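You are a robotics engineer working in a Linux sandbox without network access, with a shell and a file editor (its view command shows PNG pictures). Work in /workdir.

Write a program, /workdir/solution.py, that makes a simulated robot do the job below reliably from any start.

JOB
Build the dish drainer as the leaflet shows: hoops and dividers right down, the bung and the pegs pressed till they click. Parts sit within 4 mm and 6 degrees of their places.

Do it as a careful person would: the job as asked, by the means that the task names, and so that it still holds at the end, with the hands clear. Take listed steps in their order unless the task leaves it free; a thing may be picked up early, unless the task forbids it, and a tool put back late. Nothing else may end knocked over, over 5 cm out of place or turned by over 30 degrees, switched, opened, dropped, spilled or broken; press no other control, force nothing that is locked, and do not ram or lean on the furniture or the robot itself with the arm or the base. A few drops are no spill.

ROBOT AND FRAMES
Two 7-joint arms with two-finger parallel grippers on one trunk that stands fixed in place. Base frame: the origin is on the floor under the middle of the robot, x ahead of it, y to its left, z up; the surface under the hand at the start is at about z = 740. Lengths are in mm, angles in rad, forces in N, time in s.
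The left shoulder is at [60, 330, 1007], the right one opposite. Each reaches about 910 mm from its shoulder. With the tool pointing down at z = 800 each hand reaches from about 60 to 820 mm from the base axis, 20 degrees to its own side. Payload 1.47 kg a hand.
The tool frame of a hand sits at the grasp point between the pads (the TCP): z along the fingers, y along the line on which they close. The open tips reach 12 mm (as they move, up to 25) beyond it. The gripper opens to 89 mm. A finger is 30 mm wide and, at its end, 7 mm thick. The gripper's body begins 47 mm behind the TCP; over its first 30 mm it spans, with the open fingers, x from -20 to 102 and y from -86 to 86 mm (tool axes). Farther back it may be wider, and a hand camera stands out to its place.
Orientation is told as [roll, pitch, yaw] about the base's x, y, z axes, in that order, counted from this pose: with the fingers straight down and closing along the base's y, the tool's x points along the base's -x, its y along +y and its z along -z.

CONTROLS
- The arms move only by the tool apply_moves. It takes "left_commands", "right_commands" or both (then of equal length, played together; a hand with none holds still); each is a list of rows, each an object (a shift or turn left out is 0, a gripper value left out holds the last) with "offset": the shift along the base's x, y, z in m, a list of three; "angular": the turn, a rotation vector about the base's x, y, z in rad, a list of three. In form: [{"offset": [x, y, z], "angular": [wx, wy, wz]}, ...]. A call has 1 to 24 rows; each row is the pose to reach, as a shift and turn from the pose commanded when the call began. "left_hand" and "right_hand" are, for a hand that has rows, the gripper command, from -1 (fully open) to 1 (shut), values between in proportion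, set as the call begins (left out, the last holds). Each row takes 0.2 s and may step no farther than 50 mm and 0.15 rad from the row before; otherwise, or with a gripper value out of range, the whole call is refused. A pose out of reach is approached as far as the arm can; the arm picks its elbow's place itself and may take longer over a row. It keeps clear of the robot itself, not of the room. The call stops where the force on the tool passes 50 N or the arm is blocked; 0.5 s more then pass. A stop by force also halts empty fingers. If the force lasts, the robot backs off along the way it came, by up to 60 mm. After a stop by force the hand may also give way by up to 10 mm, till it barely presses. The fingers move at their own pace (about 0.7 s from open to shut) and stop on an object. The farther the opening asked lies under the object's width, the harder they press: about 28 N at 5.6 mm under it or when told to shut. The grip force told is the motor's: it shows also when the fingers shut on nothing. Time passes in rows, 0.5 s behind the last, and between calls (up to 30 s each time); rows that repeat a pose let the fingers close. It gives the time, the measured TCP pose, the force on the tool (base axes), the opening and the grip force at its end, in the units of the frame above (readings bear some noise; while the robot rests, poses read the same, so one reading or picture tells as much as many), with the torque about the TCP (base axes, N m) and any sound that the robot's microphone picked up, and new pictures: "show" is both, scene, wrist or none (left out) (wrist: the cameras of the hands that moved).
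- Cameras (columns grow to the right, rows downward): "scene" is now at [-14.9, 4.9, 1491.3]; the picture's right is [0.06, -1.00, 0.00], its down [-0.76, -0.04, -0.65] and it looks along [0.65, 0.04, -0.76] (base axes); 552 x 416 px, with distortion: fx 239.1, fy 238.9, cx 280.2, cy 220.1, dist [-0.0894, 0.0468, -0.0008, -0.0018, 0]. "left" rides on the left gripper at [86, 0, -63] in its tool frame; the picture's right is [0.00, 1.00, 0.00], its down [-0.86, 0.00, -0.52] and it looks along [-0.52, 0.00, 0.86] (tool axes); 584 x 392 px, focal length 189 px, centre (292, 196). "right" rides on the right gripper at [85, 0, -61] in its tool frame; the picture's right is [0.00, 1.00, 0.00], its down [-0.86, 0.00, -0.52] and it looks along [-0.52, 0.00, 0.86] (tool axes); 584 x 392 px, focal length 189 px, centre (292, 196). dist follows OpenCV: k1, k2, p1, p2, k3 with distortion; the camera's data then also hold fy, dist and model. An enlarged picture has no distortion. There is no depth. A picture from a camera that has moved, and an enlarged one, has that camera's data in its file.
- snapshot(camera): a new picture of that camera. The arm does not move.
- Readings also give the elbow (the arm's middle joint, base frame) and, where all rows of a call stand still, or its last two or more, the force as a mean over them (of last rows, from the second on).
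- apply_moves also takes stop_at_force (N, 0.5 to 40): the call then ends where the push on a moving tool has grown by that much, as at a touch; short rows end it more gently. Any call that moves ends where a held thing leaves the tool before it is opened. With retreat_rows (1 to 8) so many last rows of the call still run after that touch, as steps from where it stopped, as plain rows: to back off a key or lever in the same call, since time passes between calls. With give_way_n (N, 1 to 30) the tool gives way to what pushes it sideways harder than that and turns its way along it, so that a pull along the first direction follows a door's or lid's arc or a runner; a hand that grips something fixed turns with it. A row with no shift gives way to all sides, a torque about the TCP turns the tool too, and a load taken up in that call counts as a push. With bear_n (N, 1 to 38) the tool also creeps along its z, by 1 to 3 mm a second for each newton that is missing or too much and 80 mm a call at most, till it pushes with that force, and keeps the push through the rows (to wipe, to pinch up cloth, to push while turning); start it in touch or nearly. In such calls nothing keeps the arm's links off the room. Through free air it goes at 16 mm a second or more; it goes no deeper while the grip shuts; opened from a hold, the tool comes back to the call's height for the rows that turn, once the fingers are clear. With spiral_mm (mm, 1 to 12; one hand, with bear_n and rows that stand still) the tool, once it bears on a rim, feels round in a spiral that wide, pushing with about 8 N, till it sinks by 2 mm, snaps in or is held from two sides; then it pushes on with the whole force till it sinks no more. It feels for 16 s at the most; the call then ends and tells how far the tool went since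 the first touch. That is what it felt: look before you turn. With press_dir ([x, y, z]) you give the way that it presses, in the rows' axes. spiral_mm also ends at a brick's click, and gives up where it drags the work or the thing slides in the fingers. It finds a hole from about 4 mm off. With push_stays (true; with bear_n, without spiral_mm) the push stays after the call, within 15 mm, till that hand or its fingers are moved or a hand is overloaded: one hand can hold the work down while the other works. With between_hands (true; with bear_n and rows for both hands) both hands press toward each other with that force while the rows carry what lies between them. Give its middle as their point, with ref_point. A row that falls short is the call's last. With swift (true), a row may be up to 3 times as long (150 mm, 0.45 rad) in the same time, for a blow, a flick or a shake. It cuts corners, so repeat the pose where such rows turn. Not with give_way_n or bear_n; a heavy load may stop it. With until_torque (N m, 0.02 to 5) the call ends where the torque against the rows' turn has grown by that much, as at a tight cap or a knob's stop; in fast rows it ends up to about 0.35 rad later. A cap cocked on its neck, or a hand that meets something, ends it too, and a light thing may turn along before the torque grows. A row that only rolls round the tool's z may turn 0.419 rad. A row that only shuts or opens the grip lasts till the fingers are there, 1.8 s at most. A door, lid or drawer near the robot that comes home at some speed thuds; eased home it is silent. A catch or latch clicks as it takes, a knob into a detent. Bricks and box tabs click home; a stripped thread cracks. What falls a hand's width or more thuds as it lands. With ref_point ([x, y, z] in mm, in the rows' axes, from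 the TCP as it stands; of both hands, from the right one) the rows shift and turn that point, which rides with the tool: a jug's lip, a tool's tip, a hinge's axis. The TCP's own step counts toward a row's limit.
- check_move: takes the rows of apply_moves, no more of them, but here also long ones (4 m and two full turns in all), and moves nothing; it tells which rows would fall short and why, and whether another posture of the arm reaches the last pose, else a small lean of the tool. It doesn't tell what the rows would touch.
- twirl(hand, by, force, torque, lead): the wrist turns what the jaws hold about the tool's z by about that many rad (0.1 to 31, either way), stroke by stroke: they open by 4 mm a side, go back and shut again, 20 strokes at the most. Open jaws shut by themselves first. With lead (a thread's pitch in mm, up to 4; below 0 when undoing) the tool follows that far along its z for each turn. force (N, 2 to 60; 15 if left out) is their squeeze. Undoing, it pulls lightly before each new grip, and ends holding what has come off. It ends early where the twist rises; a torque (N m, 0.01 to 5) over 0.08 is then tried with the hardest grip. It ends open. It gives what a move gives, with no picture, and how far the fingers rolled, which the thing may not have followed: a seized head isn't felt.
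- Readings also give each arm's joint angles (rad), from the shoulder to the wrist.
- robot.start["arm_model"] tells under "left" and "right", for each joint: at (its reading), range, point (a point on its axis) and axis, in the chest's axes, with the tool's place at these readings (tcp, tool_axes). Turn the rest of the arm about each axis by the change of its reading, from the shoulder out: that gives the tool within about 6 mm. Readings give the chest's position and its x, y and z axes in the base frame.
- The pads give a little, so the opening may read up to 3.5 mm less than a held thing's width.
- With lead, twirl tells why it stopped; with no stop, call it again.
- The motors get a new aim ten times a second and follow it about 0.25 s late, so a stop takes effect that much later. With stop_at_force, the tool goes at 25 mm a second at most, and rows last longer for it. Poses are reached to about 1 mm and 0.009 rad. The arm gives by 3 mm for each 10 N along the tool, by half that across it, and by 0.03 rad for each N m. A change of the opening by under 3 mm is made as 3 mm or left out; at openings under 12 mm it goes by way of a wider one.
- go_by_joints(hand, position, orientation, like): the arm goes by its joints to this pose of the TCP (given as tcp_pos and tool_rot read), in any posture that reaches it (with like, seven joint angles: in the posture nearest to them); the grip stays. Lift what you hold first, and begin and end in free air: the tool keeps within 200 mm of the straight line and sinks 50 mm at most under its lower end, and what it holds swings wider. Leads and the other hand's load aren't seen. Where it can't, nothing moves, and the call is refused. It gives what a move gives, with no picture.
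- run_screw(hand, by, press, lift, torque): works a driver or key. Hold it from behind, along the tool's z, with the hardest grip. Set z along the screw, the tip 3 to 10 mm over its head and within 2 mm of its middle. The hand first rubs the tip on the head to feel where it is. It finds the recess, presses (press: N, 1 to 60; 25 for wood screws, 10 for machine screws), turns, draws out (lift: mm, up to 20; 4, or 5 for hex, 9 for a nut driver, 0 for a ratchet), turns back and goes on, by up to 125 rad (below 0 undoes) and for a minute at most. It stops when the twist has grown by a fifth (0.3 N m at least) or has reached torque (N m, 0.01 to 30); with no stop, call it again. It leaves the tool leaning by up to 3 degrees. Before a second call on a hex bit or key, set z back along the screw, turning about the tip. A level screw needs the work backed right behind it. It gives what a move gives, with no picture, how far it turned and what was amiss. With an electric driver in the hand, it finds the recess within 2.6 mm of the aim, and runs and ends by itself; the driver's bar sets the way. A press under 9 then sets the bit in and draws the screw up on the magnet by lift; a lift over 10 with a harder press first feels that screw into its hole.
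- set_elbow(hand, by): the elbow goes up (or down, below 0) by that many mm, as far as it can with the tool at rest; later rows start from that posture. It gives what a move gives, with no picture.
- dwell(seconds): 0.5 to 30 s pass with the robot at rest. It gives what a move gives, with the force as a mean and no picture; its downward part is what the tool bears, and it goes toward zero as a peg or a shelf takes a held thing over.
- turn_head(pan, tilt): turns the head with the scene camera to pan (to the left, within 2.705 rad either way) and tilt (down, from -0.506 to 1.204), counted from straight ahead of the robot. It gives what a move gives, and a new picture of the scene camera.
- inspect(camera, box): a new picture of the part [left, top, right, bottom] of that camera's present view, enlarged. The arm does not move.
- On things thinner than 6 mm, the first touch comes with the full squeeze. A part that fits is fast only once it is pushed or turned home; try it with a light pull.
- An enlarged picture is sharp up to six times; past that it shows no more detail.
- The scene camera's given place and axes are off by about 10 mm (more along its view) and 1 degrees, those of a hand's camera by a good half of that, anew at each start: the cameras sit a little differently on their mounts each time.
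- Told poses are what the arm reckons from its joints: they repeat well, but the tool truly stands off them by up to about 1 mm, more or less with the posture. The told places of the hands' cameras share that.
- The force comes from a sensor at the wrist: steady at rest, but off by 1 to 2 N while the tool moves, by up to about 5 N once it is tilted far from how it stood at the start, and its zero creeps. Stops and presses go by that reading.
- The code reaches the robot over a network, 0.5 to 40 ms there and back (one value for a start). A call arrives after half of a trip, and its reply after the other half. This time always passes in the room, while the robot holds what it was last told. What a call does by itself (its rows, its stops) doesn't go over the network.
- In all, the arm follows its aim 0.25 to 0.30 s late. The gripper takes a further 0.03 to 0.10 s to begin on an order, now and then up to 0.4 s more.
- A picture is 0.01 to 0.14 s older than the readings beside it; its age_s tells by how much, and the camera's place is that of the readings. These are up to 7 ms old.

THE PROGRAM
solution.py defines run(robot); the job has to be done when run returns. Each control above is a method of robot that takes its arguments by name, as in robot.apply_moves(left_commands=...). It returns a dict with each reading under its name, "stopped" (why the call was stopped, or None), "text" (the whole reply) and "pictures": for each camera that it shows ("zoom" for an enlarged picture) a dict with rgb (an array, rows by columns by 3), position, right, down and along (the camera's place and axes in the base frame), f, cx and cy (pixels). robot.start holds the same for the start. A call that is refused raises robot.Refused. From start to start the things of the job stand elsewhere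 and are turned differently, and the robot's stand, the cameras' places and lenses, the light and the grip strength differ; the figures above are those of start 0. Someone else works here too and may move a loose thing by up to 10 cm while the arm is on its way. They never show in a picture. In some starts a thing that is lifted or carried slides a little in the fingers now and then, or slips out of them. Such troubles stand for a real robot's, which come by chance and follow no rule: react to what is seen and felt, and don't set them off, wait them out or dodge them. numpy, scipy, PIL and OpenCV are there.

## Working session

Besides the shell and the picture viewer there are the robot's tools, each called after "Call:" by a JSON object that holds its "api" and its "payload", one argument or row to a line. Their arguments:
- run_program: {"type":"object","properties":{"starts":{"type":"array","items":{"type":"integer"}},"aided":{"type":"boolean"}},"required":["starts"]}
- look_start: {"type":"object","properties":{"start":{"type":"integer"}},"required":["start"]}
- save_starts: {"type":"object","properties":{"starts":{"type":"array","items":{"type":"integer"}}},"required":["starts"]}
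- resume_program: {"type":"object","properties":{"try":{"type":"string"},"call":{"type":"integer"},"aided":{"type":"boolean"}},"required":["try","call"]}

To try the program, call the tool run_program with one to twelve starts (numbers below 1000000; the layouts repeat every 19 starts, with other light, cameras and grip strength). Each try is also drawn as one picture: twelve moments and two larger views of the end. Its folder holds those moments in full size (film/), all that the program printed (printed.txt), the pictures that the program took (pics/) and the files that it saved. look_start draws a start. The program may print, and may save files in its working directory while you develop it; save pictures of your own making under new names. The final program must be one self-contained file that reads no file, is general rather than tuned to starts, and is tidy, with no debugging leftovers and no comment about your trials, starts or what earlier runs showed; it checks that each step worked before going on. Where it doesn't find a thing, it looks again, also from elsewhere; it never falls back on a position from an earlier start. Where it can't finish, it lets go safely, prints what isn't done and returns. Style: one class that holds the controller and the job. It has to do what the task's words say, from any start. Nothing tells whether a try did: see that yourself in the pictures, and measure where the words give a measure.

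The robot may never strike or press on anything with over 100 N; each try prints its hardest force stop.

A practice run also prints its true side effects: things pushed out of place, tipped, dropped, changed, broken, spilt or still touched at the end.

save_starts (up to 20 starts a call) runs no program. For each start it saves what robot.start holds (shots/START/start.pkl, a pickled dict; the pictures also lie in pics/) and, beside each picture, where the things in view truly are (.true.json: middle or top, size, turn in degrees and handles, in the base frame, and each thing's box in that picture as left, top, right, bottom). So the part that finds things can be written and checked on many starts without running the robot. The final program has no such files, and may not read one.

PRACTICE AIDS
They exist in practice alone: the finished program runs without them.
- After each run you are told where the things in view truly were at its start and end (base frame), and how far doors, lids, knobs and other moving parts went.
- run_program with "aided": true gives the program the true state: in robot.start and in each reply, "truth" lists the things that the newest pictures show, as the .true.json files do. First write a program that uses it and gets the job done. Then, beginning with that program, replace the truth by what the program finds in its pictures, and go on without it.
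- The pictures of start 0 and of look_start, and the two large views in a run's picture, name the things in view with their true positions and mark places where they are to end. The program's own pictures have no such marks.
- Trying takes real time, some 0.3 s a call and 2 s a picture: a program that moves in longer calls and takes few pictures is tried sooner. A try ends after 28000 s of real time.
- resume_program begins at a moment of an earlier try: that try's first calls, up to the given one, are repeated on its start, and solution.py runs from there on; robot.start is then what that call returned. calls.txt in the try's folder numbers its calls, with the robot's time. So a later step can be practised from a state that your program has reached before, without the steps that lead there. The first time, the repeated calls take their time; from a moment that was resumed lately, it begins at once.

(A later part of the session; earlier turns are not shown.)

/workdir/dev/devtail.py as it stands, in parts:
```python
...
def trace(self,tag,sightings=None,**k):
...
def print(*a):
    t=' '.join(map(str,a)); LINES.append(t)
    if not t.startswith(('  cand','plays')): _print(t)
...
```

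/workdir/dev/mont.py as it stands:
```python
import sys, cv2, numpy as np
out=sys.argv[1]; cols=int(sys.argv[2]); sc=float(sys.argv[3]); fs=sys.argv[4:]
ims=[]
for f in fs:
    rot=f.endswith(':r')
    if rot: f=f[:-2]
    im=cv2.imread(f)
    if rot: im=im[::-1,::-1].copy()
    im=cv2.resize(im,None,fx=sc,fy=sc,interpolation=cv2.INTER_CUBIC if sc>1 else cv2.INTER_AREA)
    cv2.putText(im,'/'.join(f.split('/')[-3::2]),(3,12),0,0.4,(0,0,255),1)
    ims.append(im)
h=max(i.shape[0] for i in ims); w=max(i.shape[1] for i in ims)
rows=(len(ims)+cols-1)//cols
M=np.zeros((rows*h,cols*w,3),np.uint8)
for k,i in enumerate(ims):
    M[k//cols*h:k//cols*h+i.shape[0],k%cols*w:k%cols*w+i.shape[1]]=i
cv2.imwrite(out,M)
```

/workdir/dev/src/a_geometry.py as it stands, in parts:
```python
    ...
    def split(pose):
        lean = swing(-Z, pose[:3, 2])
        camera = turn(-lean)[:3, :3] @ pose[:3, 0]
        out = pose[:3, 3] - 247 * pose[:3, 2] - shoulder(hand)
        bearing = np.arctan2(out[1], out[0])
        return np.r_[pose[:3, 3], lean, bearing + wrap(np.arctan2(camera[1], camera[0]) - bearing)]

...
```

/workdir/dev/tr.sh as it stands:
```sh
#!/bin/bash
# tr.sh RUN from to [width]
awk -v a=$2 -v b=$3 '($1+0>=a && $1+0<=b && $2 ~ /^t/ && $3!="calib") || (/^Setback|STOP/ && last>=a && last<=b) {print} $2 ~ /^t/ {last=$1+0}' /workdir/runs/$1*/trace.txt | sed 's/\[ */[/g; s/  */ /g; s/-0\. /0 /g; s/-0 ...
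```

```bash
cd /workdir/runs/027_start54; ls v*.jpg | head -30; python3 ../../dev/mont.py /tmp/m.jpg 2 0.8 v044_aim.jpg v052_aim.jpg v076_aim.jpg v092_aim.jpg v108_check.jpg v126_check.jpg; cd ../../dev; for r in 027_start53 027_start55 027_start70 021_start38 021_start39; do bash tr.sh $r 40 62 150 | grep -E "aim|down"; done
```

```text
v005_calib.jpg
v016_calib.jpg
v027_calib.jpg
v028_calib.jpg
v036_look.jpg
v044_aim.jpg
v052_aim.jpg
v061_aim.jpg
v076_aim.jpg
v084_aim.jpg
v092_aim.jpg
v108_check.jpg
v126_check.jpg
v143_check.jpg
v160_check.jpg
v178_stray.jpg
v183_look.jpg
v195_aim.jpg
v206_aim.jpg
v223_check.jpg
v228_look.jpg
v236_aim.jpg
v244_check.jpg
v248_look.jpg
v257_aim.jpg
v267_check.jpg
v271_look.jpg
v280_aim.jpg
v290_check.jpg
v294_look.jpg
44 t71 aim r:bun 12/16 r:bas 40/41 s:bun 13/14 s:bas 308/308 [-0.1 0 0 ][0 0. 0] [-0.1 0. 0. ] miss [0.4 -0.1 -0.5] [0.3 -2.5 -0.3]
46 t74 down h 9.0 p [511.6 -123.2 812.2] F [-1.8 -0.1 0.3] gap 15.5 g 28.2 
48 t78 down h 7.1 p [510.8 -123.3 810.3] F [2.7 1.2 2.9] gap 15.5 g 28.0 
44 t75 aim r:bun 18/20 r:bas 37/38 s:bun 14/14 s:bas 264/264 [0.4 0.1 0 ][0 0. 0.] [0.4 0 0.1] miss [-0.4 -0.1 0. ] [0.4 0.5 -0.1]
46 t78 down h 7.8 p [526.4 49.9 811.2] F [-0.1 0. 0.5] gap 15.6 g 27.9 
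48 t82 down h 6.8 p [526.3 49.4 810.2] F [1.2 1.2 2.8] gap 15.6 g 27.6 
44 t74 aim r:bun 20/20 r:bas 36/36 s:bun 14/14 s:bas 249/249 [-0.5 0.1 0 ][0. 0. 0] [-0.3 -0.2 0.1] miss [-0.3 0 0.3] [0.6 0.8 -0.2]
46 t78 down h 6.4 p [493.2 -31.9 810.6] F [0.4 0.4 -1.1] gap 15.9 g 27.7 
46 t78 down h 6.4 p [493.2 -31.9 810.6] F [0.4 0.4 -1.1] gap 15.9 g 27.7 
44 t70 aim r:bun 19/20 r:bas 37/39 s:bun 9/9 s:bas 58/60 [-0.3 0 -0.1][0. 0. 0.] [0 -0.2 0.1] miss [1.6 0.1 -1.6] [-0.2 -1.2 0.1]
46 t73 down h 8.2 p [454.7 106.4 810.3] F [0.6 0.2 -1. ] gap 15.6 g 27.6 
48 t77 down h 7.7 p [454.5 106.2 809.8] F [1.3 1.4 2.7] gap 15.6 g 27.5 
51 t78 aim r:bun 15/21 r:bas 34/37 s:bun 9/9 s:bas 42/43 [0.4 0.4 0 ][0. 0. 0.2] [0. -0.1 0.1] miss [0.2 -0.1 0 ] [0. -1.2 0.1]
53 t81 down h 8.3 p [453.4 105.3 810.2] F [0.3 0.8 -1.1] gap 15.6 g 28.1 
55 t86 down h 7.5 p [453.2 105.3 809.4] F [1.2 1.4 2.3] gap 15.6 g 27.8 
```

View /tmp/m.jpg

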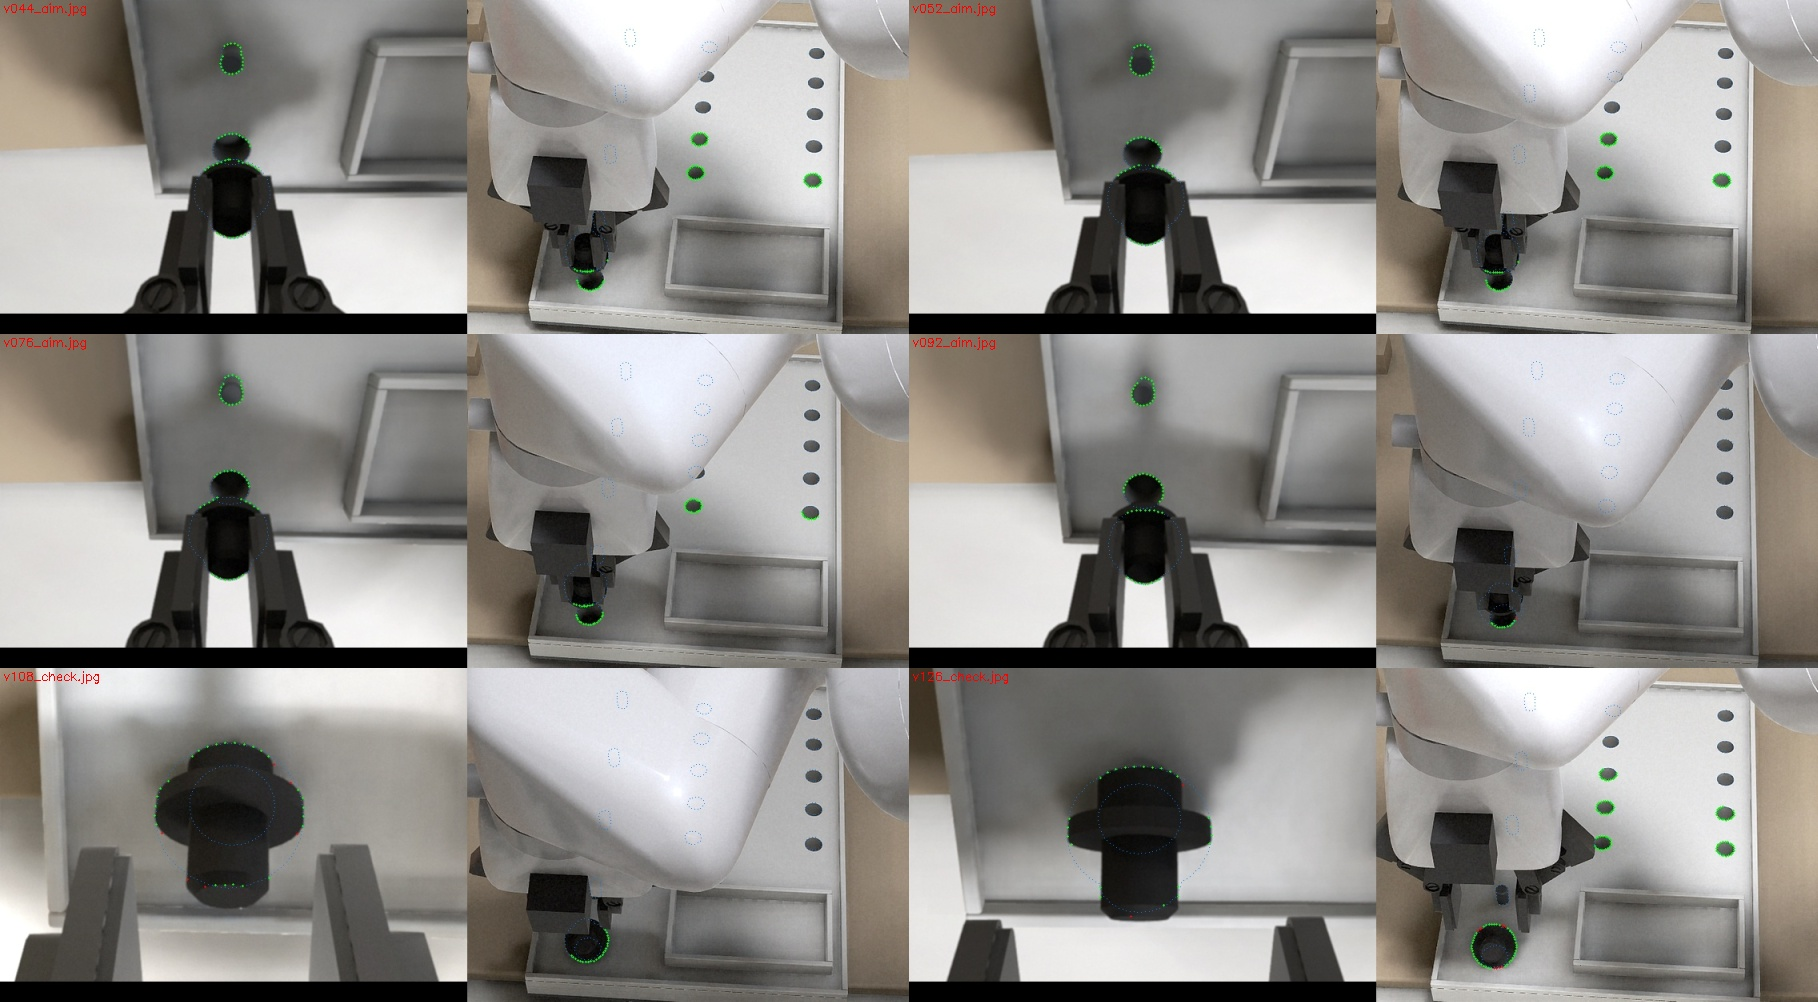

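```bash
cd /workdir; cat > solution.py <<'E'
def run(robot):
    r=robot.snapshot(camera='right')
    T=r['truth']; T=T['things'] if isinstance(T,dict) else T
    print(r['right_tcp_pos'],r['right_tool_rot'])
    for t in T:
        if 'bung' in t['name'] or 'base' in t['name']: print(t)
E
```

```text
(no output)
```

Call:
{"api": "resume_program", "payload": {
  "try": "027_start54",
  "call": 44,
  "aided": true
}}

```text
start 54: the program crashed; ended at 76 s after 1 calls; force stops 0; side effects: wj dr plug is still touched; picture: runs/028_start54/film.png
truly, at the start (base frame, mm): drainer base middle [575.0, 45.0, 769.0], turned 178.0 degrees; plate hoop middle [680.0, 260.0, 802.0], turned -90.0 degrees; plate hoop middle [680.0, 303.0, 802.0], turned -90.0 degrees; plate hoop middle [680.0, 346.0, 802.0], turned -90.0 degrees; plate hoop middle [680.0, 389.0, 802.0], turned -90.0 degrees; plate hoop middle [680.0, 432.0, 802.0], turned -90.0 degrees; flatware caddy middle [719.0, -200.0, 792.0], turned 131.0 degrees; caddy divider middle [525.0, 285.0, 800.0], turned -90.0 degrees; caddy divider middle [525.0, 365.0, 800.0], turned -90.0 degrees; glass peg middle [510.0, -145.0, 803.0], turned -90.0 degrees; glass peg middle [510.0, -203.0, 803.0], turned -90.0 degrees; glass peg middle [510.0, -261.0, 803.0], turned -90.0 degrees; glass peg middle [510.0, -319.0, 803.0], turned -90.0 degrees; drain bung middle [591.0, -230.0, 767.0], turned -152.0 degrees; beige kit board middle [610.0, 55.0, 758.0], turned -90.0 degrees
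truly, at the end (base frame, mm): drainer base middle [575.0, 45.0, 769.0], turned 178.0 degrees; plate hoop middle [680.0, 260.0, 802.0], turned -90.0 degrees; plate hoop middle [680.0, 303.0, 802.0], turned -90.0 degrees; plate hoop middle [680.0, 346.0, 802.0], turned -90.0 degrees; plate hoop middle [680.0, 389.0, 802.0], turned -90.0 degrees; plate hoop middle [680.0, 432.0, 802.0], turned -90.0 degrees; flatware caddy middle [719.0, -200.0, 792.0], turned 131.0 degrees; caddy divider middle [525.0, 285.0, 800.0], turned -90.0 degrees; caddy divider middle [525.0, 365.0, 800.0], turned -90.0 degrees; glass peg middle [510.0, -145.0, 803.0], turned -90.0 degrees; glass peg middle [510.0, -203.0, 803.0], turned -90.0 degrees; glass peg middle [510.0, -261.0, 803.0], turned -90.0 degrees; glass peg middle [510.0, -319.0, 803.0], turned -90.0 degrees; drain bung middle [456.0, 120.0, 807.0], turned -81.0 degrees; beige kit board middle [610.0, 55.0, 758.0], turned -90.0 degrees; dish drainer leaflet middle [894.0, 87.0, 873.0], turned -90.0 degrees
Traceback (most recent call last):
  File "solution.py", line 4, in run
    print(r['right_tcp_pos'],r['right_tool_rot'])
          ~^^^^^^^^^^^^^^^^^
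KeyError: 'right_tcp_pos'
```

```bash
cd /workdir; cat > solution.py <<'E'
def run(robot):
    s=robot.dwell(seconds=0.5)
    print(s['right_tcp_pos'],s['right_tool_rot'])
    r=robot.snapshot(camera='right')
    T=r['truth']; T=T['things'] if isinstance(T,dict) else T
    for t in T:
        if 'bung' in t['name'] or 'base' in t['name']: print(t)
E
```

```text
(no output)
```

Call:
{"api": "resume_program", "payload": {
  "try": "027_start54",
  "call": 44,
  "aided": true
}}

```text
start 54: the program ran to its end; ended at 77 s after 2 calls; force stops 0; side effects: wj dr plug is still touched; picture: runs/029_start54/film.png
truly, at the start (base frame, mm): drainer base middle [575.0, 45.0, 769.0], turned 178.0 degrees; plate hoop middle [680.0, 260.0, 802.0], turned -90.0 degrees; plate hoop middle [680.0, 303.0, 802.0], turned -90.0 degrees; plate hoop middle [680.0, 346.0, 802.0], turned -90.0 degrees; plate hoop middle [680.0, 389.0, 802.0], turned -90.0 degrees; plate hoop middle [680.0, 432.0, 802.0], turned -90.0 degrees; flatware caddy middle [719.0, -200.0, 792.0], turned 131.0 degrees; caddy divider middle [525.0, 285.0, 800.0], turned -90.0 degrees; caddy divider middle [525.0, 365.0, 800.0], turned -90.0 degrees; glass peg middle [510.0, -145.0, 803.0], turned -90.0 degrees; glass peg middle [510.0, -203.0, 803.0], turned -90.0 degrees; glass peg middle [510.0, -261.0, 803.0], turned -90.0 degrees; glass peg middle [510.0, -319.0, 803.0], turned -90.0 degrees; drain bung middle [591.0, -230.0, 767.0], turned -152.0 degrees; beige kit board middle [610.0, 55.0, 758.0], turned -90.0 degrees
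truly, at the end (base frame, mm): drainer base middle [575.0, 45.0, 769.0], turned 178.0 degrees; plate hoop middle [680.0, 260.0, 802.0], turned -90.0 degrees; plate hoop middle [680.0, 303.0, 802.0], turned -90.0 degrees; plate hoop middle [680.0, 346.0, 802.0], turned -90.0 degrees; plate hoop middle [680.0, 389.0, 802.0], turned -90.0 degrees; plate hoop middle [680.0, 432.0, 802.0], turned -90.0 degrees; flatware caddy middle [719.0, -200.0, 792.0], turned 131.0 degrees; caddy divider middle [525.0, 285.0, 800.0], turned -90.0 degrees; caddy divider middle [525.0, 365.0, 800.0], turned -90.0 degrees; glass peg middle [510.0, -145.0, 803.0], turned -90.0 degrees; glass peg middle [510.0, -203.0, 803.0], turned -90.0 degrees; glass peg middle [510.0, -261.0, 803.0], turned -90.0 degrees; glass peg middle [510.0, -319.0, 803.0], turned -90.0 degrees; drain bung middle [456.0, 120.0, 808.0], turned -81.0 degrees; beige kit board middle [610.0, 55.0, 758.0], turned -90.0 degrees; dish drainer leaflet middle [894.0, 87.0, 873.0], turned -90.0 degrees
[455.8, 120.5, 835.6] [0.0, 0.0, 3.107]
{'name': 'drainer base', 'centre': [575.0, 45.0, 769.0], 'size': [300.0, 220.0, 35.0], 'yaw': 178.0, 'tilt': 0, 'foot_top_z': [752.0, 787.0]}
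{'name': 'drain bung', 'centre': [456.0, 120.0, 808.0], 'size': [30.0, 30.0, 30.0], 'yaw': -81.0, 'tilt': 0, 'foot_top_z': [793.0, 823.0]}
```

```bash
cd /workdir/runs; python3 - <<'E'
import re,glob
import numpy as np
rows=[]
for f in sorted(glob.glob('0[12]*/trace.txt')):
    if int(f[:3])<16: continue
    plan=None; first=False
    for l in open(f):
        p=l.split()
        if len(p)>3 and p[2]=='plan': plan=p; first='lambda' not in l and 'lay' not in l
        if len(p)>3 and p[2]=='aim' and first and plan:
            first=False
            m=re.findall(r'\[([^\]]*)\]',l.split('miss')[1]); t=np.array(m[0].split(),float); r=np.array(m[1].split(),float)
            rows.append((f.split('/')[0],p[0],plan[3],plan[6],t,r))
for k in ('bung','hoop','caddy','divider','peg'):
    R=[r for r in rows if r[2]==k]; T=np.array([r[4] for r in R]); A=np.array([r[5] for r in R])
    print(k,len(R),'med abs',np.median(abs(T),0),np.median(abs(A),0))
    for r in R:
        if abs(r[4]).max()>1.4 or abs(r[5]).max()>2.4: print('   ',*r)
E
```

```text
bung 21 med abs [0.3 0.1 0.5] [0.2 0.5 0. ]
    016_start38 44 bung 0 [ 2.1 -0.  -1.9] [-0.  -0.5 -0. ]
    016_start45 44 bung 0 [0.4 0.2 3.6] [-0.2  0.4  0. ]
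    016_start46 44 bung 15 [-0.6 -0.2  2.1] [-0.1 -0.1 -0. ]
    021_start38 44 bung 0 [ 1.6  0.1 -1.6] [-0.2 -1.2  0.1]
    027_start53 44 bung 0 [ 0.4 -0.1 -0.5] [ 0.3 -2.5 -0.3]
    027_start54 44 bung 0 [ 2.1 -0.1  1.5] [-0.1 -1.1  0. ]
    027_start56 137 bung 16 [ 0.1 -0.1 -3.2] [0.2 0.7 0. ]
hoop 122 med abs [1.  0.1 0.6] [0.2 0.2 0.1]
    016_start38 99 hoop 0 [-0.3  0.5 -6.6] [ 0.2  0.1 -0.4]
    016_start38 120 hoop 0 [-0.6  0.4 -5.9] [-0.1  0.3 -0.5]
    016_start39 99 hoop 8 [-0.7  0.1 -2.3] [0.2 0.4 0.1]
    016_start39 161 hoop 8 [-1.8 -0.   0.5] [0.3 0.5 0.2]
    016_start40 108 hoop 0 [-4.7  0.  -0.1] [-0.1  3.9  0.1]
    016_start40 145 hoop 0 [-2.8  0.1  0.6] [0.  1.5 0.1]
    016_start41 83 hoop 0 [-4.9 -0.   0.7] [-0.6  3.3  0.1]
    016_start41 133 hoop 0 [-0.8  0.  -3.1] [-0.3 -0.1 -0.1]
    016_start43 70 hoop 0 [-1.5 -0.   0.6] [0.1 0.1 0. ]
    016_start44 68 hoop 0 [-1.6 -0.   0.9] [-0.2  0.2 -0.1]
    016_start45 67 hoop 15 [ 1.9  0.2 -1.1] [-0.5 -6.6 -0. ]
    016_start45 98 hoop 15 [-1.4  0.2 -1.7] [-0.1 -1.   0. ]
    020_start43 74 hoop 0 [-4.3  0.1  0.5] [-0.  3.  0.]
    020_start46 76 hoop 15 [-0.1  0.4 -4. ] [0.2 0.8 0. ]
    020_start46 96 hoop 8 [-0.6  0.5  1.6] [ 1.1 -0.  -0. ]
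    021_start38 168 hoop 0 [-0.3 -0.2 -4.1] [-0.2 -0.1  0.4]
    021_start40 75 hoop 0 [-1.3  0.1 -2.2] [ 0.3  0.2 -0. ]
    021_start40 115 hoop 0 [-3.8  0.   0.7] [-0.2  2.7 -0. ]
    021_start40 137 hoop 0 [-1.3  0.2 -3.5] [-0.2  1.  -0.1]
    021_start41 73 hoop 0 [-1.8  0.1  0.7] [0.1 0.1 0. ]
    021_start41 95 hoop 0 [-5.6  0.2  0.9] [ 0.4  4.7 -0. ]
    021_start41 116 hoop 0 [-2.   0.1  1. ] [-0.2  0.2 -0.1]
    021_start41 137 hoop 0 [-1.7  0.1  0.8] [-0.7  0.3 -0.1]
    021_start41 158 hoop 0 [-1.9  0.1  0.5] [-0.2 -0.  -0.1]
    022_start47 130 hoop 0 [-1.8 -0.1  0.7] [ 0.4  0.1 -0.1]
    022_start47 172 hoop 0 [-1.5 -0.1  0.5] [-0.3  0.3 -0.3]
    022_start48 297 hoop 0 [-1.7 -0.  -0.3] [0.1 1.1 0.1]
    022_start48 339 hoop 0 [-2.2 -0.1  0.4] [-0.6  0.3 -0.1]
    022_start48 381 hoop 0 [-1.2  0.  -5.6] [ 0.4 -0.  -0.1]
    022_start50 284 hoop 0 [-1.7  0.1  1.2] [-0.4  1.2 -0. ]
    022_start50 304 hoop 0 [-1.9  0.1  1.6] [0.2 1.1 0. ]
    023_start48 211 hoop 0 [-1.5  0.1  0.7] [-0.5  0.3 -0. ]
    023_start48 253 hoop 0 [-1.5  0.1  0.4] [ 0.  -0.2 -0.2]
    027_start53 75 hoop 0 [-2.5  0.1  0.4] [ 0.2  1.5 -0. ]
    027_start53 95 hoop 0 [-2.2  0.1  0.3] [ 0.7  1.7 -0. ]
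    027_start56 235 hoop 0 [ 0.2  0.  -7.2] [-0.6  0.2 -0.2]
    027_start70 73 hoop 0 [ 0.4  0.  -7.8] [-0.  -0.5 -0.1]
    027_start70 135 hoop 0 [-0.4  0.  -4.1] [ 0.   0.2 -0.2]
    027_start71 173 hoop 8 [-3.  -0.1  0.4] [-0.2  2.   0.1]
    027_start71 194 hoop 0 [-1.5 -0.1 -5.7] [-0.1  0.8  0.1]
    027_start71 215 hoop 0 [-1.7 -0.1  0.8] [-0.4  0.2 -0. ]
caddy 21 med abs [0.4 0.1 1. ] [0.  0.1 0. ]
    016_start39 185 caddy 30 [-4.8  0.7  7.4] [-0.  -6.1  0. ]
    016_start45 193 caddy 0 [ 0.9  0.3 -2.3] [ 0. -0.  0.]
    021_start39 207 caddy 30 [2.9 0.1 1.5] [ 0.   3.6 -0. ]
    021_start39 233 caddy 16 [-0.8  0.2  1.9] [0.  0.7 0. ]
    021_start40 225 caddy 8 [0.1 0.2 3.8] [0.  0.5 0. ]
    021_start41 181 caddy 0 [ 0.4 -0.1  2.5] [-0.  -0.2 -0. ]
    023_start48 397 caddy 0 [ 0.3 -0.  -1.8] [ 0.  -0.2  0. ]
    027_start54 347 caddy 1 [ 0.2 -0.2  4.9] [-0.  -0.1 -0. ]
    027_start71 280 caddy 1 [-0.2  0.3 12.1] [-0.   0.1  0. ]
divider 38 med abs [0.5  0.1  0.45] [0.1  0.15 0.3 ]
    016_start38 209 divider 0 [1.2 0.1 4.6] [-0.1  1.2 -0.3]
    016_start38 229 divider 0 [-4.9 -0.3 -2. ] [-0.4  4.3  0.6]
    016_start44 222 divider 22 [-2.1 -0.   0.6] [-0.2 -0.2  0.2]
    016_start45 236 divider 44 [-3.8  0.2  3.8] [-0.  -2.5  0.1]
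    021_start38 234 divider 0 [ 1.6  0.1 -0.5] [-0.1  0.3 -0.2]
    027_start54 371 divider 0 [ 2.5 -0.1 -2.6] [ 0.  -1.8  0. ]
    027_start54 421 divider 3 [ 2.4 -0.  -2.5] [-0.  -1.3 -0.2]
    027_start56 304 divider 0 [ 3.9 -0.3 -2.5] [-0.  -3.3  0.1]
peg 79 med abs [0.3 0.1 0.3] [0.2 0.1 0.1]
    020_start43 259 peg 0 [ 1.7 -0.6  0.3] [-0.4 -1.1  0. ]
    020_start43 318 peg 8 [ 3.  -0.   0.2] [-0.4  0.2 -0.1]
    021_start38 314 peg 0 [ 5.4 -0.   0.1] [ 0.4 -3.4  0.2]
    021_start38 345 peg 0 [2.6 0.3 2.5] [ 0.1 -2.7  0.3]
    021_start40 346 peg 8 [2.3 0.2 3.8] [-0.1  0.1  0.1]
    023_start51 1530 peg 0 [ 1.3 -0.1 -2. ] [-0.  -0.3 -0. ]
    027_start56 464 peg 0 [0.8 0.1 2.1] [ 0.  -0.4  0.1]
```

```bash
cd /workdir/dev; cat t_aim.py; cat replay.py; python3 - <<'E'
import cv2
im=cv2.imread('../runs/027_start54/v044_aim.jpg'); print(im.shape)
a=cv2.resize(im[140:320,220:370],None,fx=4,fy=4,interpolation=cv2.INTER_CUBIC)
b=cv2.resize(im[250:385,680:800],None,fx=720/135,fy=720/135,interpolation=cv2.INTER_CUBIC)
import numpy as np
o=np.hstack([a,b[:720]]); cv2.imwrite('/tmp/m.jpg',((o/255)**0.6*255).astype('u1'))
E
```

```text
# t_aim.py RUN STATE kind aimcall...: re-run aims; the grasp is taken from the tape's last grip before
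exec(open('/workdir/dev/replay.py').read().split("if __name__")[0])
import re
run,kind=sys.argv[1],sys.argv[3]
j=job_at(run,int(sys.argv[2])); t=j.robot
def reading(n):
    while t.log[n][0]=='inspect': n-=1
    return t.unpack(t.log[n][2])
L=[l.split() for l in open(glob.glob(f'/workdir/runs/{run}*/trace.txt')[0])]
g=max(int(w[0]) for w in L if len(w)>2 and w[2]=='grip' and int(w[0])<int(sys.argv[4]))
lk=max(int(w[0]) for w in L if len(w)>2 and w[2]=='look' and int(w[0])<g)
hand='left' if 'left_commands' in t.log[g][1] else 'right'
j.reading=reading(g); part=min((p for p in j.loose if p.kind==kind),key=lambda p:norm((p.pose-j.tool(hand))[:2,3]))
j.reading=reading(lk); t.n=lk-2; t.verbose=0
views,play=j.two_views(hand,bulk_of([part]),bulk_of([part])); fit(views,[part],[resting_freedom(part),play],j.things())
j.reading=reading(g); j.loose=without(j.loose,part); hold=HANDLING[kind].pinch
j.held=Item(hand=hand,part=part,pinch=hold,in_hand=squared_up(hold,inverse(j.tool(hand))@part.pose))
t.verbose=1
for n in map(int,sys.argv[4:]):
    j.reading=reading(n); t.n=n-2; part.pose=j.tool(hand)@j.held.in_hand
    seat=min(j.open_seats(kind),key=lambda s:norm((j.seat_pose(s)-part.pose)[:2,3]))
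    try: j.aim(seat)
    except RuntimeError as e: print(e)
    print('   part in seat',(inverse(nearest_seating(j.seat_pose(seat),part))@part.pose)[:3,3],*[(inverse(j.base.pose)@c.pose)[:3,3] for c in j.fitted('caddy')])
import sys,pickle,os,glob
exec(open('/workdir/solution.py').read()); 
class End(BaseException): pass
class Tape:
    Refused=type('Refused',(Exception,),{})
    def __init__(s,run,at=0):
        s.log=pickle.load(open(glob.glob(f'/workdir/runs/{run}*/tape.pkl')[0],'rb')); s.start=s.unpack(s.log[0][2]); s.n=at; s.dir='/tmp/v/r'; s.verbose=1
        os.makedirs(s.dir,exist_ok=True)
    def unpack(s,r): return dict(r,pictures={k:dict(p,rgb=cv2.imdecode(p['rgb'],1)) for k,p in r['pictures'].items()})
    def __getattr__(s,name):
        def call(**k):
            s.n+=1
            if s.n>=len(s.log) or s.log[s.n][0]!=name or s.log[s.n][1].get('camera')!=k.get('camera'): raise End(f'tape ends/diverges at {s.n}: {name} vs {s.log[s.n][0] if s.n<len(s.log) else None}')
            return s.unpack(s.log[s.n][2])
        return call
def job_at(run,n):
    t=Tape(run,n); job=DrainerJob.__new__(DrainerJob); job.__dict__.update(pickle.load(open(glob.glob(f'/workdir/runs/{run}*/state{n:03d}.pkl')[0],'rb'))); job.robot=t
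    for q in job.things(): q.shape=SHAPES[q.kind]; q.stray=getattr(q,'stray',False)
    for k,v in dict(ground=[],last_seen={},failed_grasps=[]).items(): job.__dict__.setdefault(k,v)
    return job
print=_print
if __name__=='__main__':
    try: DrainerJob(Tape(sys.argv[1])).build()
    except End as e: print(e)
(417, 1136, 3)
```

View /tmp/m.jpg

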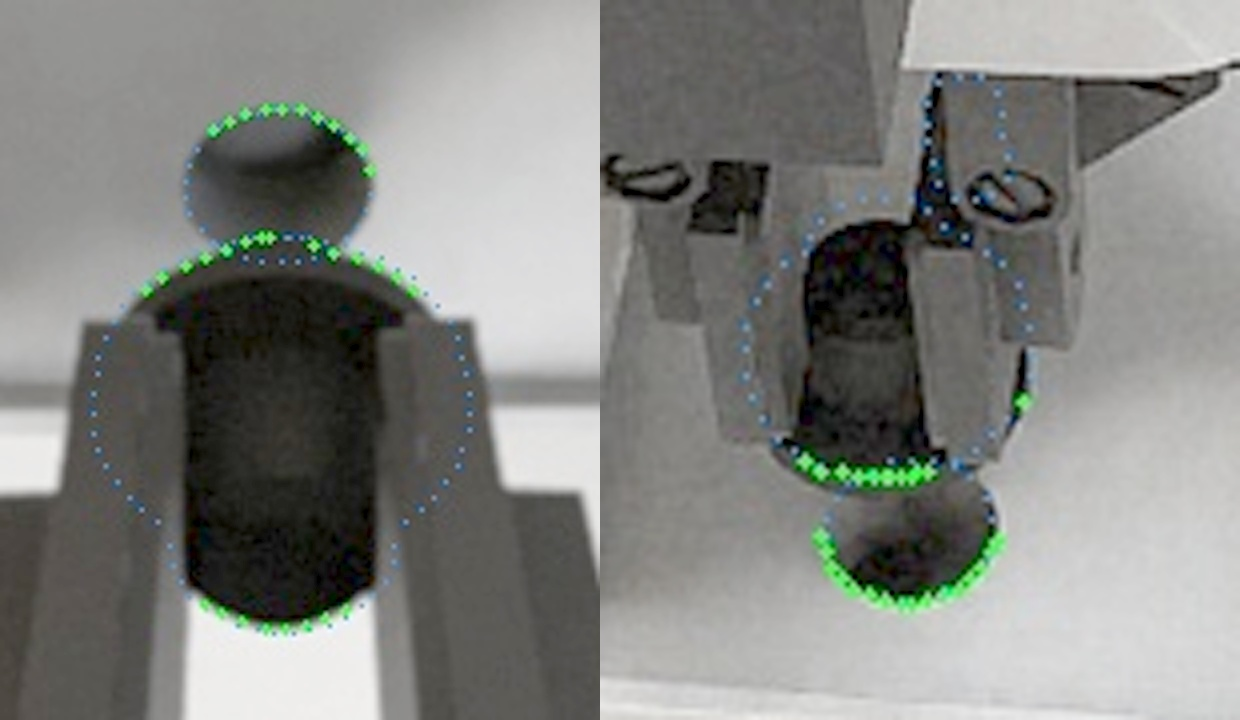

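```bash
cd /workdir/dev; bash tr.sh 027_start70 60 84 220; bash tr.sh 027_start56 222 246 220;  bash tr.sh 027_start54 165 225 200; bash tr.sh 027_start56 108 160 200; python3 mont.py /tmp/m.jpg 1 1.0 ../runs/027_start70/v073_aim.jpg ../runs/027_start56/v235_aim.jpg
```

```text
65 t98 look l:hoo 135/150 s:hoo 143/144 at [660.4 271.1 801. ] d [1.2 0 -0.2] up [0 0 100.]
68 t102 grip p [660.6 271. 855.9] F [0. -0.3 -0.3] gap 11.6 g 28.0 
73 t108 aim l:hoo 98/104 l:bas 283/283 s:hoo 133/138 s:bas 277/277 [0.3 -0.5 0.3][0. 0 0] [0.2 0.2 -0.3] miss [0.4 0. -7.8] [0 -0.5 -0.1]
74 t110 line miss [-1. 0.1 0 ] [0. 0. 0.]
75 t110 line miss [0.5 -0.2 0 ] [0. 0. 0.]
76 t112 down h -0.9 p [628. 36.5 853.5] F [0. -0.3 2.5] gap 11.6 g 28.2 
77 t114 press p [629.5 36.1 853. ] F [-0.9 0.7 11.3] gap 11.6 g 28.3 
78 t116 press p [627.1 36.5 854. ] F [-0.4 -0.3 1.3] gap 11.6 g 28.2 
78 t116 down h -0.4 p [627.1 36.5 854. ] F [-0.4 -0.3 1.3] gap 11.6 g 28.2 
82 t118 check l:hoo 147/154 l:bas 232/232 s:hoo 146/148 s:bas 243/243 miss [-0.9 1.6 -1.1] [0.5 0.3 0.1]
82 t118 plan hoop left tilt 0 cost 21 q4 1.61 q7 0.0
222 t356 check l:hoo 132/154 l:bas 136/136 s:hoo 124/124 s:bas 182/182 miss [-0.1 0.4 0. ] [0.1 -0.2 0.2]
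222 t356 plan hoop left tilt 0 cost 22 q4 1.49 q7 -0.1
226 t363 look l:hoo 142/153 s:hoo 142/142 at [681.7 388.8 800.6] d [1.3 0.1 -0.1] up [0. 0 100.]
229 t366 grip p [681.9 389.5 855.9] F [0.1 0.3 -0.5] gap 11.9 g 27.7 
235 t376 aim l:hoo 90/102 l:bas 84/84 s:hoo 44/46 s:bas 172/176 [0.6 0.3 0.2][0 0 0] [0. 0.2 0. ] miss [0.2 0. -7.2] [-0.6 0.2 -0.2]
236 t378 line miss [0 -0.7 0 ] [0. 0. 0.]
237 t379 line miss [0 0.1 0 ] [0. 0. 0.]
238 t381 down h 0.7 p [586.3 -30.3 855.3] F [-0.1 0.3 0.4] gap 11.5 g 27.7 
239 t383 press p [586.9 -31.1 854.9] F [-0.4 -0.7 9.7] gap 11.5 g 27.5 
240 t385 press p [586.1 -30. 854.9] F [1.8 -1. 1.2] gap 11.5 g 27.9 
240 t385 down h 0.3 p [586.1 -30. 854.9] F [1.8 -1. 1.2] gap 11.5 g 27.9 
244 t386 check l:hoo 116/154 l:bas 72/77 s:hoo 122/122 s:bas 136/136 miss [-1.4 0.6 0.9] [0.1 0.1 0.1]
244 t386 plan hoop left tilt 0 cost 17 q4 1.46 q7 -0.2
165 t223 locate
178 t248 stray l:bun 59/62 l:bun 59/59 l:bun 55/58 s:bun 51/51 at [452.4 115.8 785. ] d [-48.2 -22.9 13. ] up [-70. 1. 71.] foot 768.7
178 t248 survey base [573.8 43.3 774.1] 179.0 cad[720 -199 792] bun[452 116 785] n13
178 t248 plan bung right tilt 11 cost 126 q4 1.87 q7 0.9 <lambda> pinch [0. 0. 12.] w 30 overlap 4.5
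183 t267 look r:bun 59/62 s:bun 51/51 at [453.2 116.1 785.2] d [0.8 0.3 0.1] up [-70. 1. 71.] foot 768.9
187 t272 grip p [463.4 110.9 803.7] F [0.5 0.2 0.1] gap 29.5 g 28.2 
195 t287 aim l:bun 29/29 s:bun 18/18 [0.7 1.6 -0.6] miss [1.6 1. -1. ] [1.1 0.2 0. ]
198 t291 grip p [352.6 -108.5 914.8] F [1.1 2. 0.2] gap 16.1 g 27.8 
206 t302 aim l:bun 36/36 l:bas 165/168 s:bun 30/31 s:bas 292/292 [0.2 0. 0. ][0 0 0.] [0.1 0.1 0.2] miss [0.7 0. -1.2] [-0.1 0.4 -0.1]
207 t304 line miss [-0.1 0.2 0 ] [0. 0. 0.]
208 t305 down h 8.7 p [457.8 132.9 815.6] F [-0.3 0.6 0.9] gap 16.1 g 28.1 
209 t307 press p [457.6 133.1 813.5] F [-0.4 0. 9.6] gap 16.1 g 28.1 
210 t309 press p [457.6 133. 813.8] F [2.6 0.2 2.3] gap 16.1 g 28.1 
210 t309 down h 7.1 p [457.6 133. 813.8] F [2.6 0.2 2.3] gap 16.1 g 28.1 
211 t310 press miss [0. 0. -2.5] [-0.1 0.1 -0.2] p [457.7 133.2 813.6] F [0.1 1.4 9.2] gap 16.1 g 27.9 
212 t311 press miss [-0.9 0.2 -3.9] [-0.1 -0.4 0.1] p [457.3 133.1 813.4] F [0.8 0.8 9.9] gap 16.1 g 28.0 
213 t312 press miss [-1.7 0.3 -6. ] [-0.1 0 0.3] p [457.5 133.2 813.1] F [1. 1.6 14. ] gap 16.1 g 27.7 
214 t312 press miss [-2.8 0.7 -8.2] [0.2 0. 0. ] p [457.6 133. 812.2] F [2.6 -0.7 15. ] gap 16.1 g 27.9 
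215 t313 press miss [-3.9 0.7 -10.8] [0. -0.1 0. ] p [457.5 133.1 811.7] F [2.2 0.2 20.5] gap 16.1 g 27.6 
216 t314 press miss [-5. 0.9 -13.2] [0.4 0.2 0.1] p [457.9 133. 811.4] F [2.2 0. 24.2] gap 16.1 g 27.9 
217 t315 press miss [-6.4 1. -15.7] [-0.2 0.1 0.2] p [457.7 133.4 811. ] F [4.5 -0.7 27.3] gap 16.1 g 27.7 
218 t316 press miss [-7.3 0.7 -18.3] [0.3 0.1 0.3] p [457.6 133.1 806.9] F [5.5 -1.1 24.9] gap 16.1 g 27.8 snap
219 t317 press miss [0. 0.1 -6.9] [0.3 0.1 0.3] p [457.5 133. 806.9] F [2. -0.8 4.4] gap 16.1 g 27.8 
223 t319 check l:bun 44/44 l:bas 19/19 s:bun 47/47 s:bas 279/279 miss [0.1 -0.1 0.2] [0.3 0.1 0. ]
223 t319 plan hoop left tilt 8 cost 26 q4 1.69 q7 0.1
108 t195 stray l:bun 21/102 l:bun 12/65 l:bun 12/95 s:bun 3/59 at [769.6 690.7 742.9] d [-7.8 72.8 -28.7] up [-100. -1. -7.] foot 728.0
123 t222 stray r:bun 51/51 r:bun 50/52 r:bun 44/53 s:bun 0/0 at [663.7 -285. 764.8] d [5.9 -3.4 -6.8] up [27. -4. 96.] foot 748.2
123 t222 survey base [576.7 14.6 773.6] 171.2 cad[588 -284 790] bun[664 -285 765] n13
123 t222 plan bung right tilt 16 cost 16 q4 1.14 q7 0.5
128 t231 look r:bun 31/43 s:bun 0/0 at [661.9 -284.3 765.1] d [-1.8 0.8 0.3] up [26. -4. 96.] foot 748.5
131 t235 grip p [669.3 -283.2 792.2] F [1.7 2.1 4.2] gap 15.1 g 27.3 
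137 t243 aim r:bun 20/20 r:bas 36/39 s:bun 10/10 s:bas 115/115 [0.2 -0.3 0. ][0. 0. 0.] [-0.5 0. 0.1] miss [0.1 -0.1 -3.2] [0.2 0.7 0. ]
138 t244 line miss [-1.2 -0.2 0 ] [0. 0. 0.]
139 t245 line miss [0.9 0.3 0 ] [0. 0. 0.]
141 t247 down h 5.6 p [465.4 102.3 809.1] F [0.5 0.4 -3.4] gap 15.5 g 27.9 
141 t247 down h 5.6 p [465.4 102.3 809.1] F [0.5 0.4 -3.4] gap 15.5 g 27.9 
142 t248 press miss [0. 0. -2.5] [0. 0. 0.] p [465.5 102.4 809.1] F [-2.8 -2.3 1. ] gap 15.5 g 28.2 
143 t249 press miss [0. 0. -5.] [0. 0. 0.] p [465.5 102.4 809.1] F [-3.9 -3.6 4.4] gap 15.5 g 27.7 
144 t250 press miss [-1.5 -1.4 -8. ] [0.3 -0.2 -0.1] p [465.3 102.3 809. ] F [-2.5 -3.1 7.7] gap 15.5 g 27.6 
145 t250 press miss [-3. -3. -11.6] [0.1 -0.2 -0.1] p [465.7 102.4 808.5] F [-1.8 -1.4 11.1] gap 15.5 g 28.0 
146 t251 press miss [-4.9 -4.6 -15.3] [0.1 -0.3 0.3] p [465.3 102.3 807.5] F [1.3 -0.1 13.3] gap 15.5 g 28.5 
147 t252 press miss [-6. -6.2 -19.5] [0.2 0.1 -0.1] p [465.4 102.3 805.7] F [3.2 2.8 14.4] gap 15.5 g 28.3 
148 t253 press miss [-7.1 -7.3 -24. ] [0.1 0.1 -0.2] p [465.4 102.2 803.4] F [3.7 3.5 15.7] gap 15.5 g 27.8 snap
149 t254 press miss [0. -0.1 -5.7] [-0.1 0.3 -0.2] p [465.6 102.4 803.5] F [-0.1 0.1 -2. ] gap 15.5 g 27.9 
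153 t255 check r:bun 51/51 r:bas 0/0 s:bun 44/44 s:bas 99/99 miss [0.4 -0.3 0.8] [-0.4 -0.1 0. ]
153 t255 plan hoop left tilt 22 cost 36 q4 1.97 q7 0.2
160 t268 look l:hoo 167/172 s:hoo 142/144 at [681.7 259.8 800.4] d [0.8 0. -0.2] up [0 0 100.]
```

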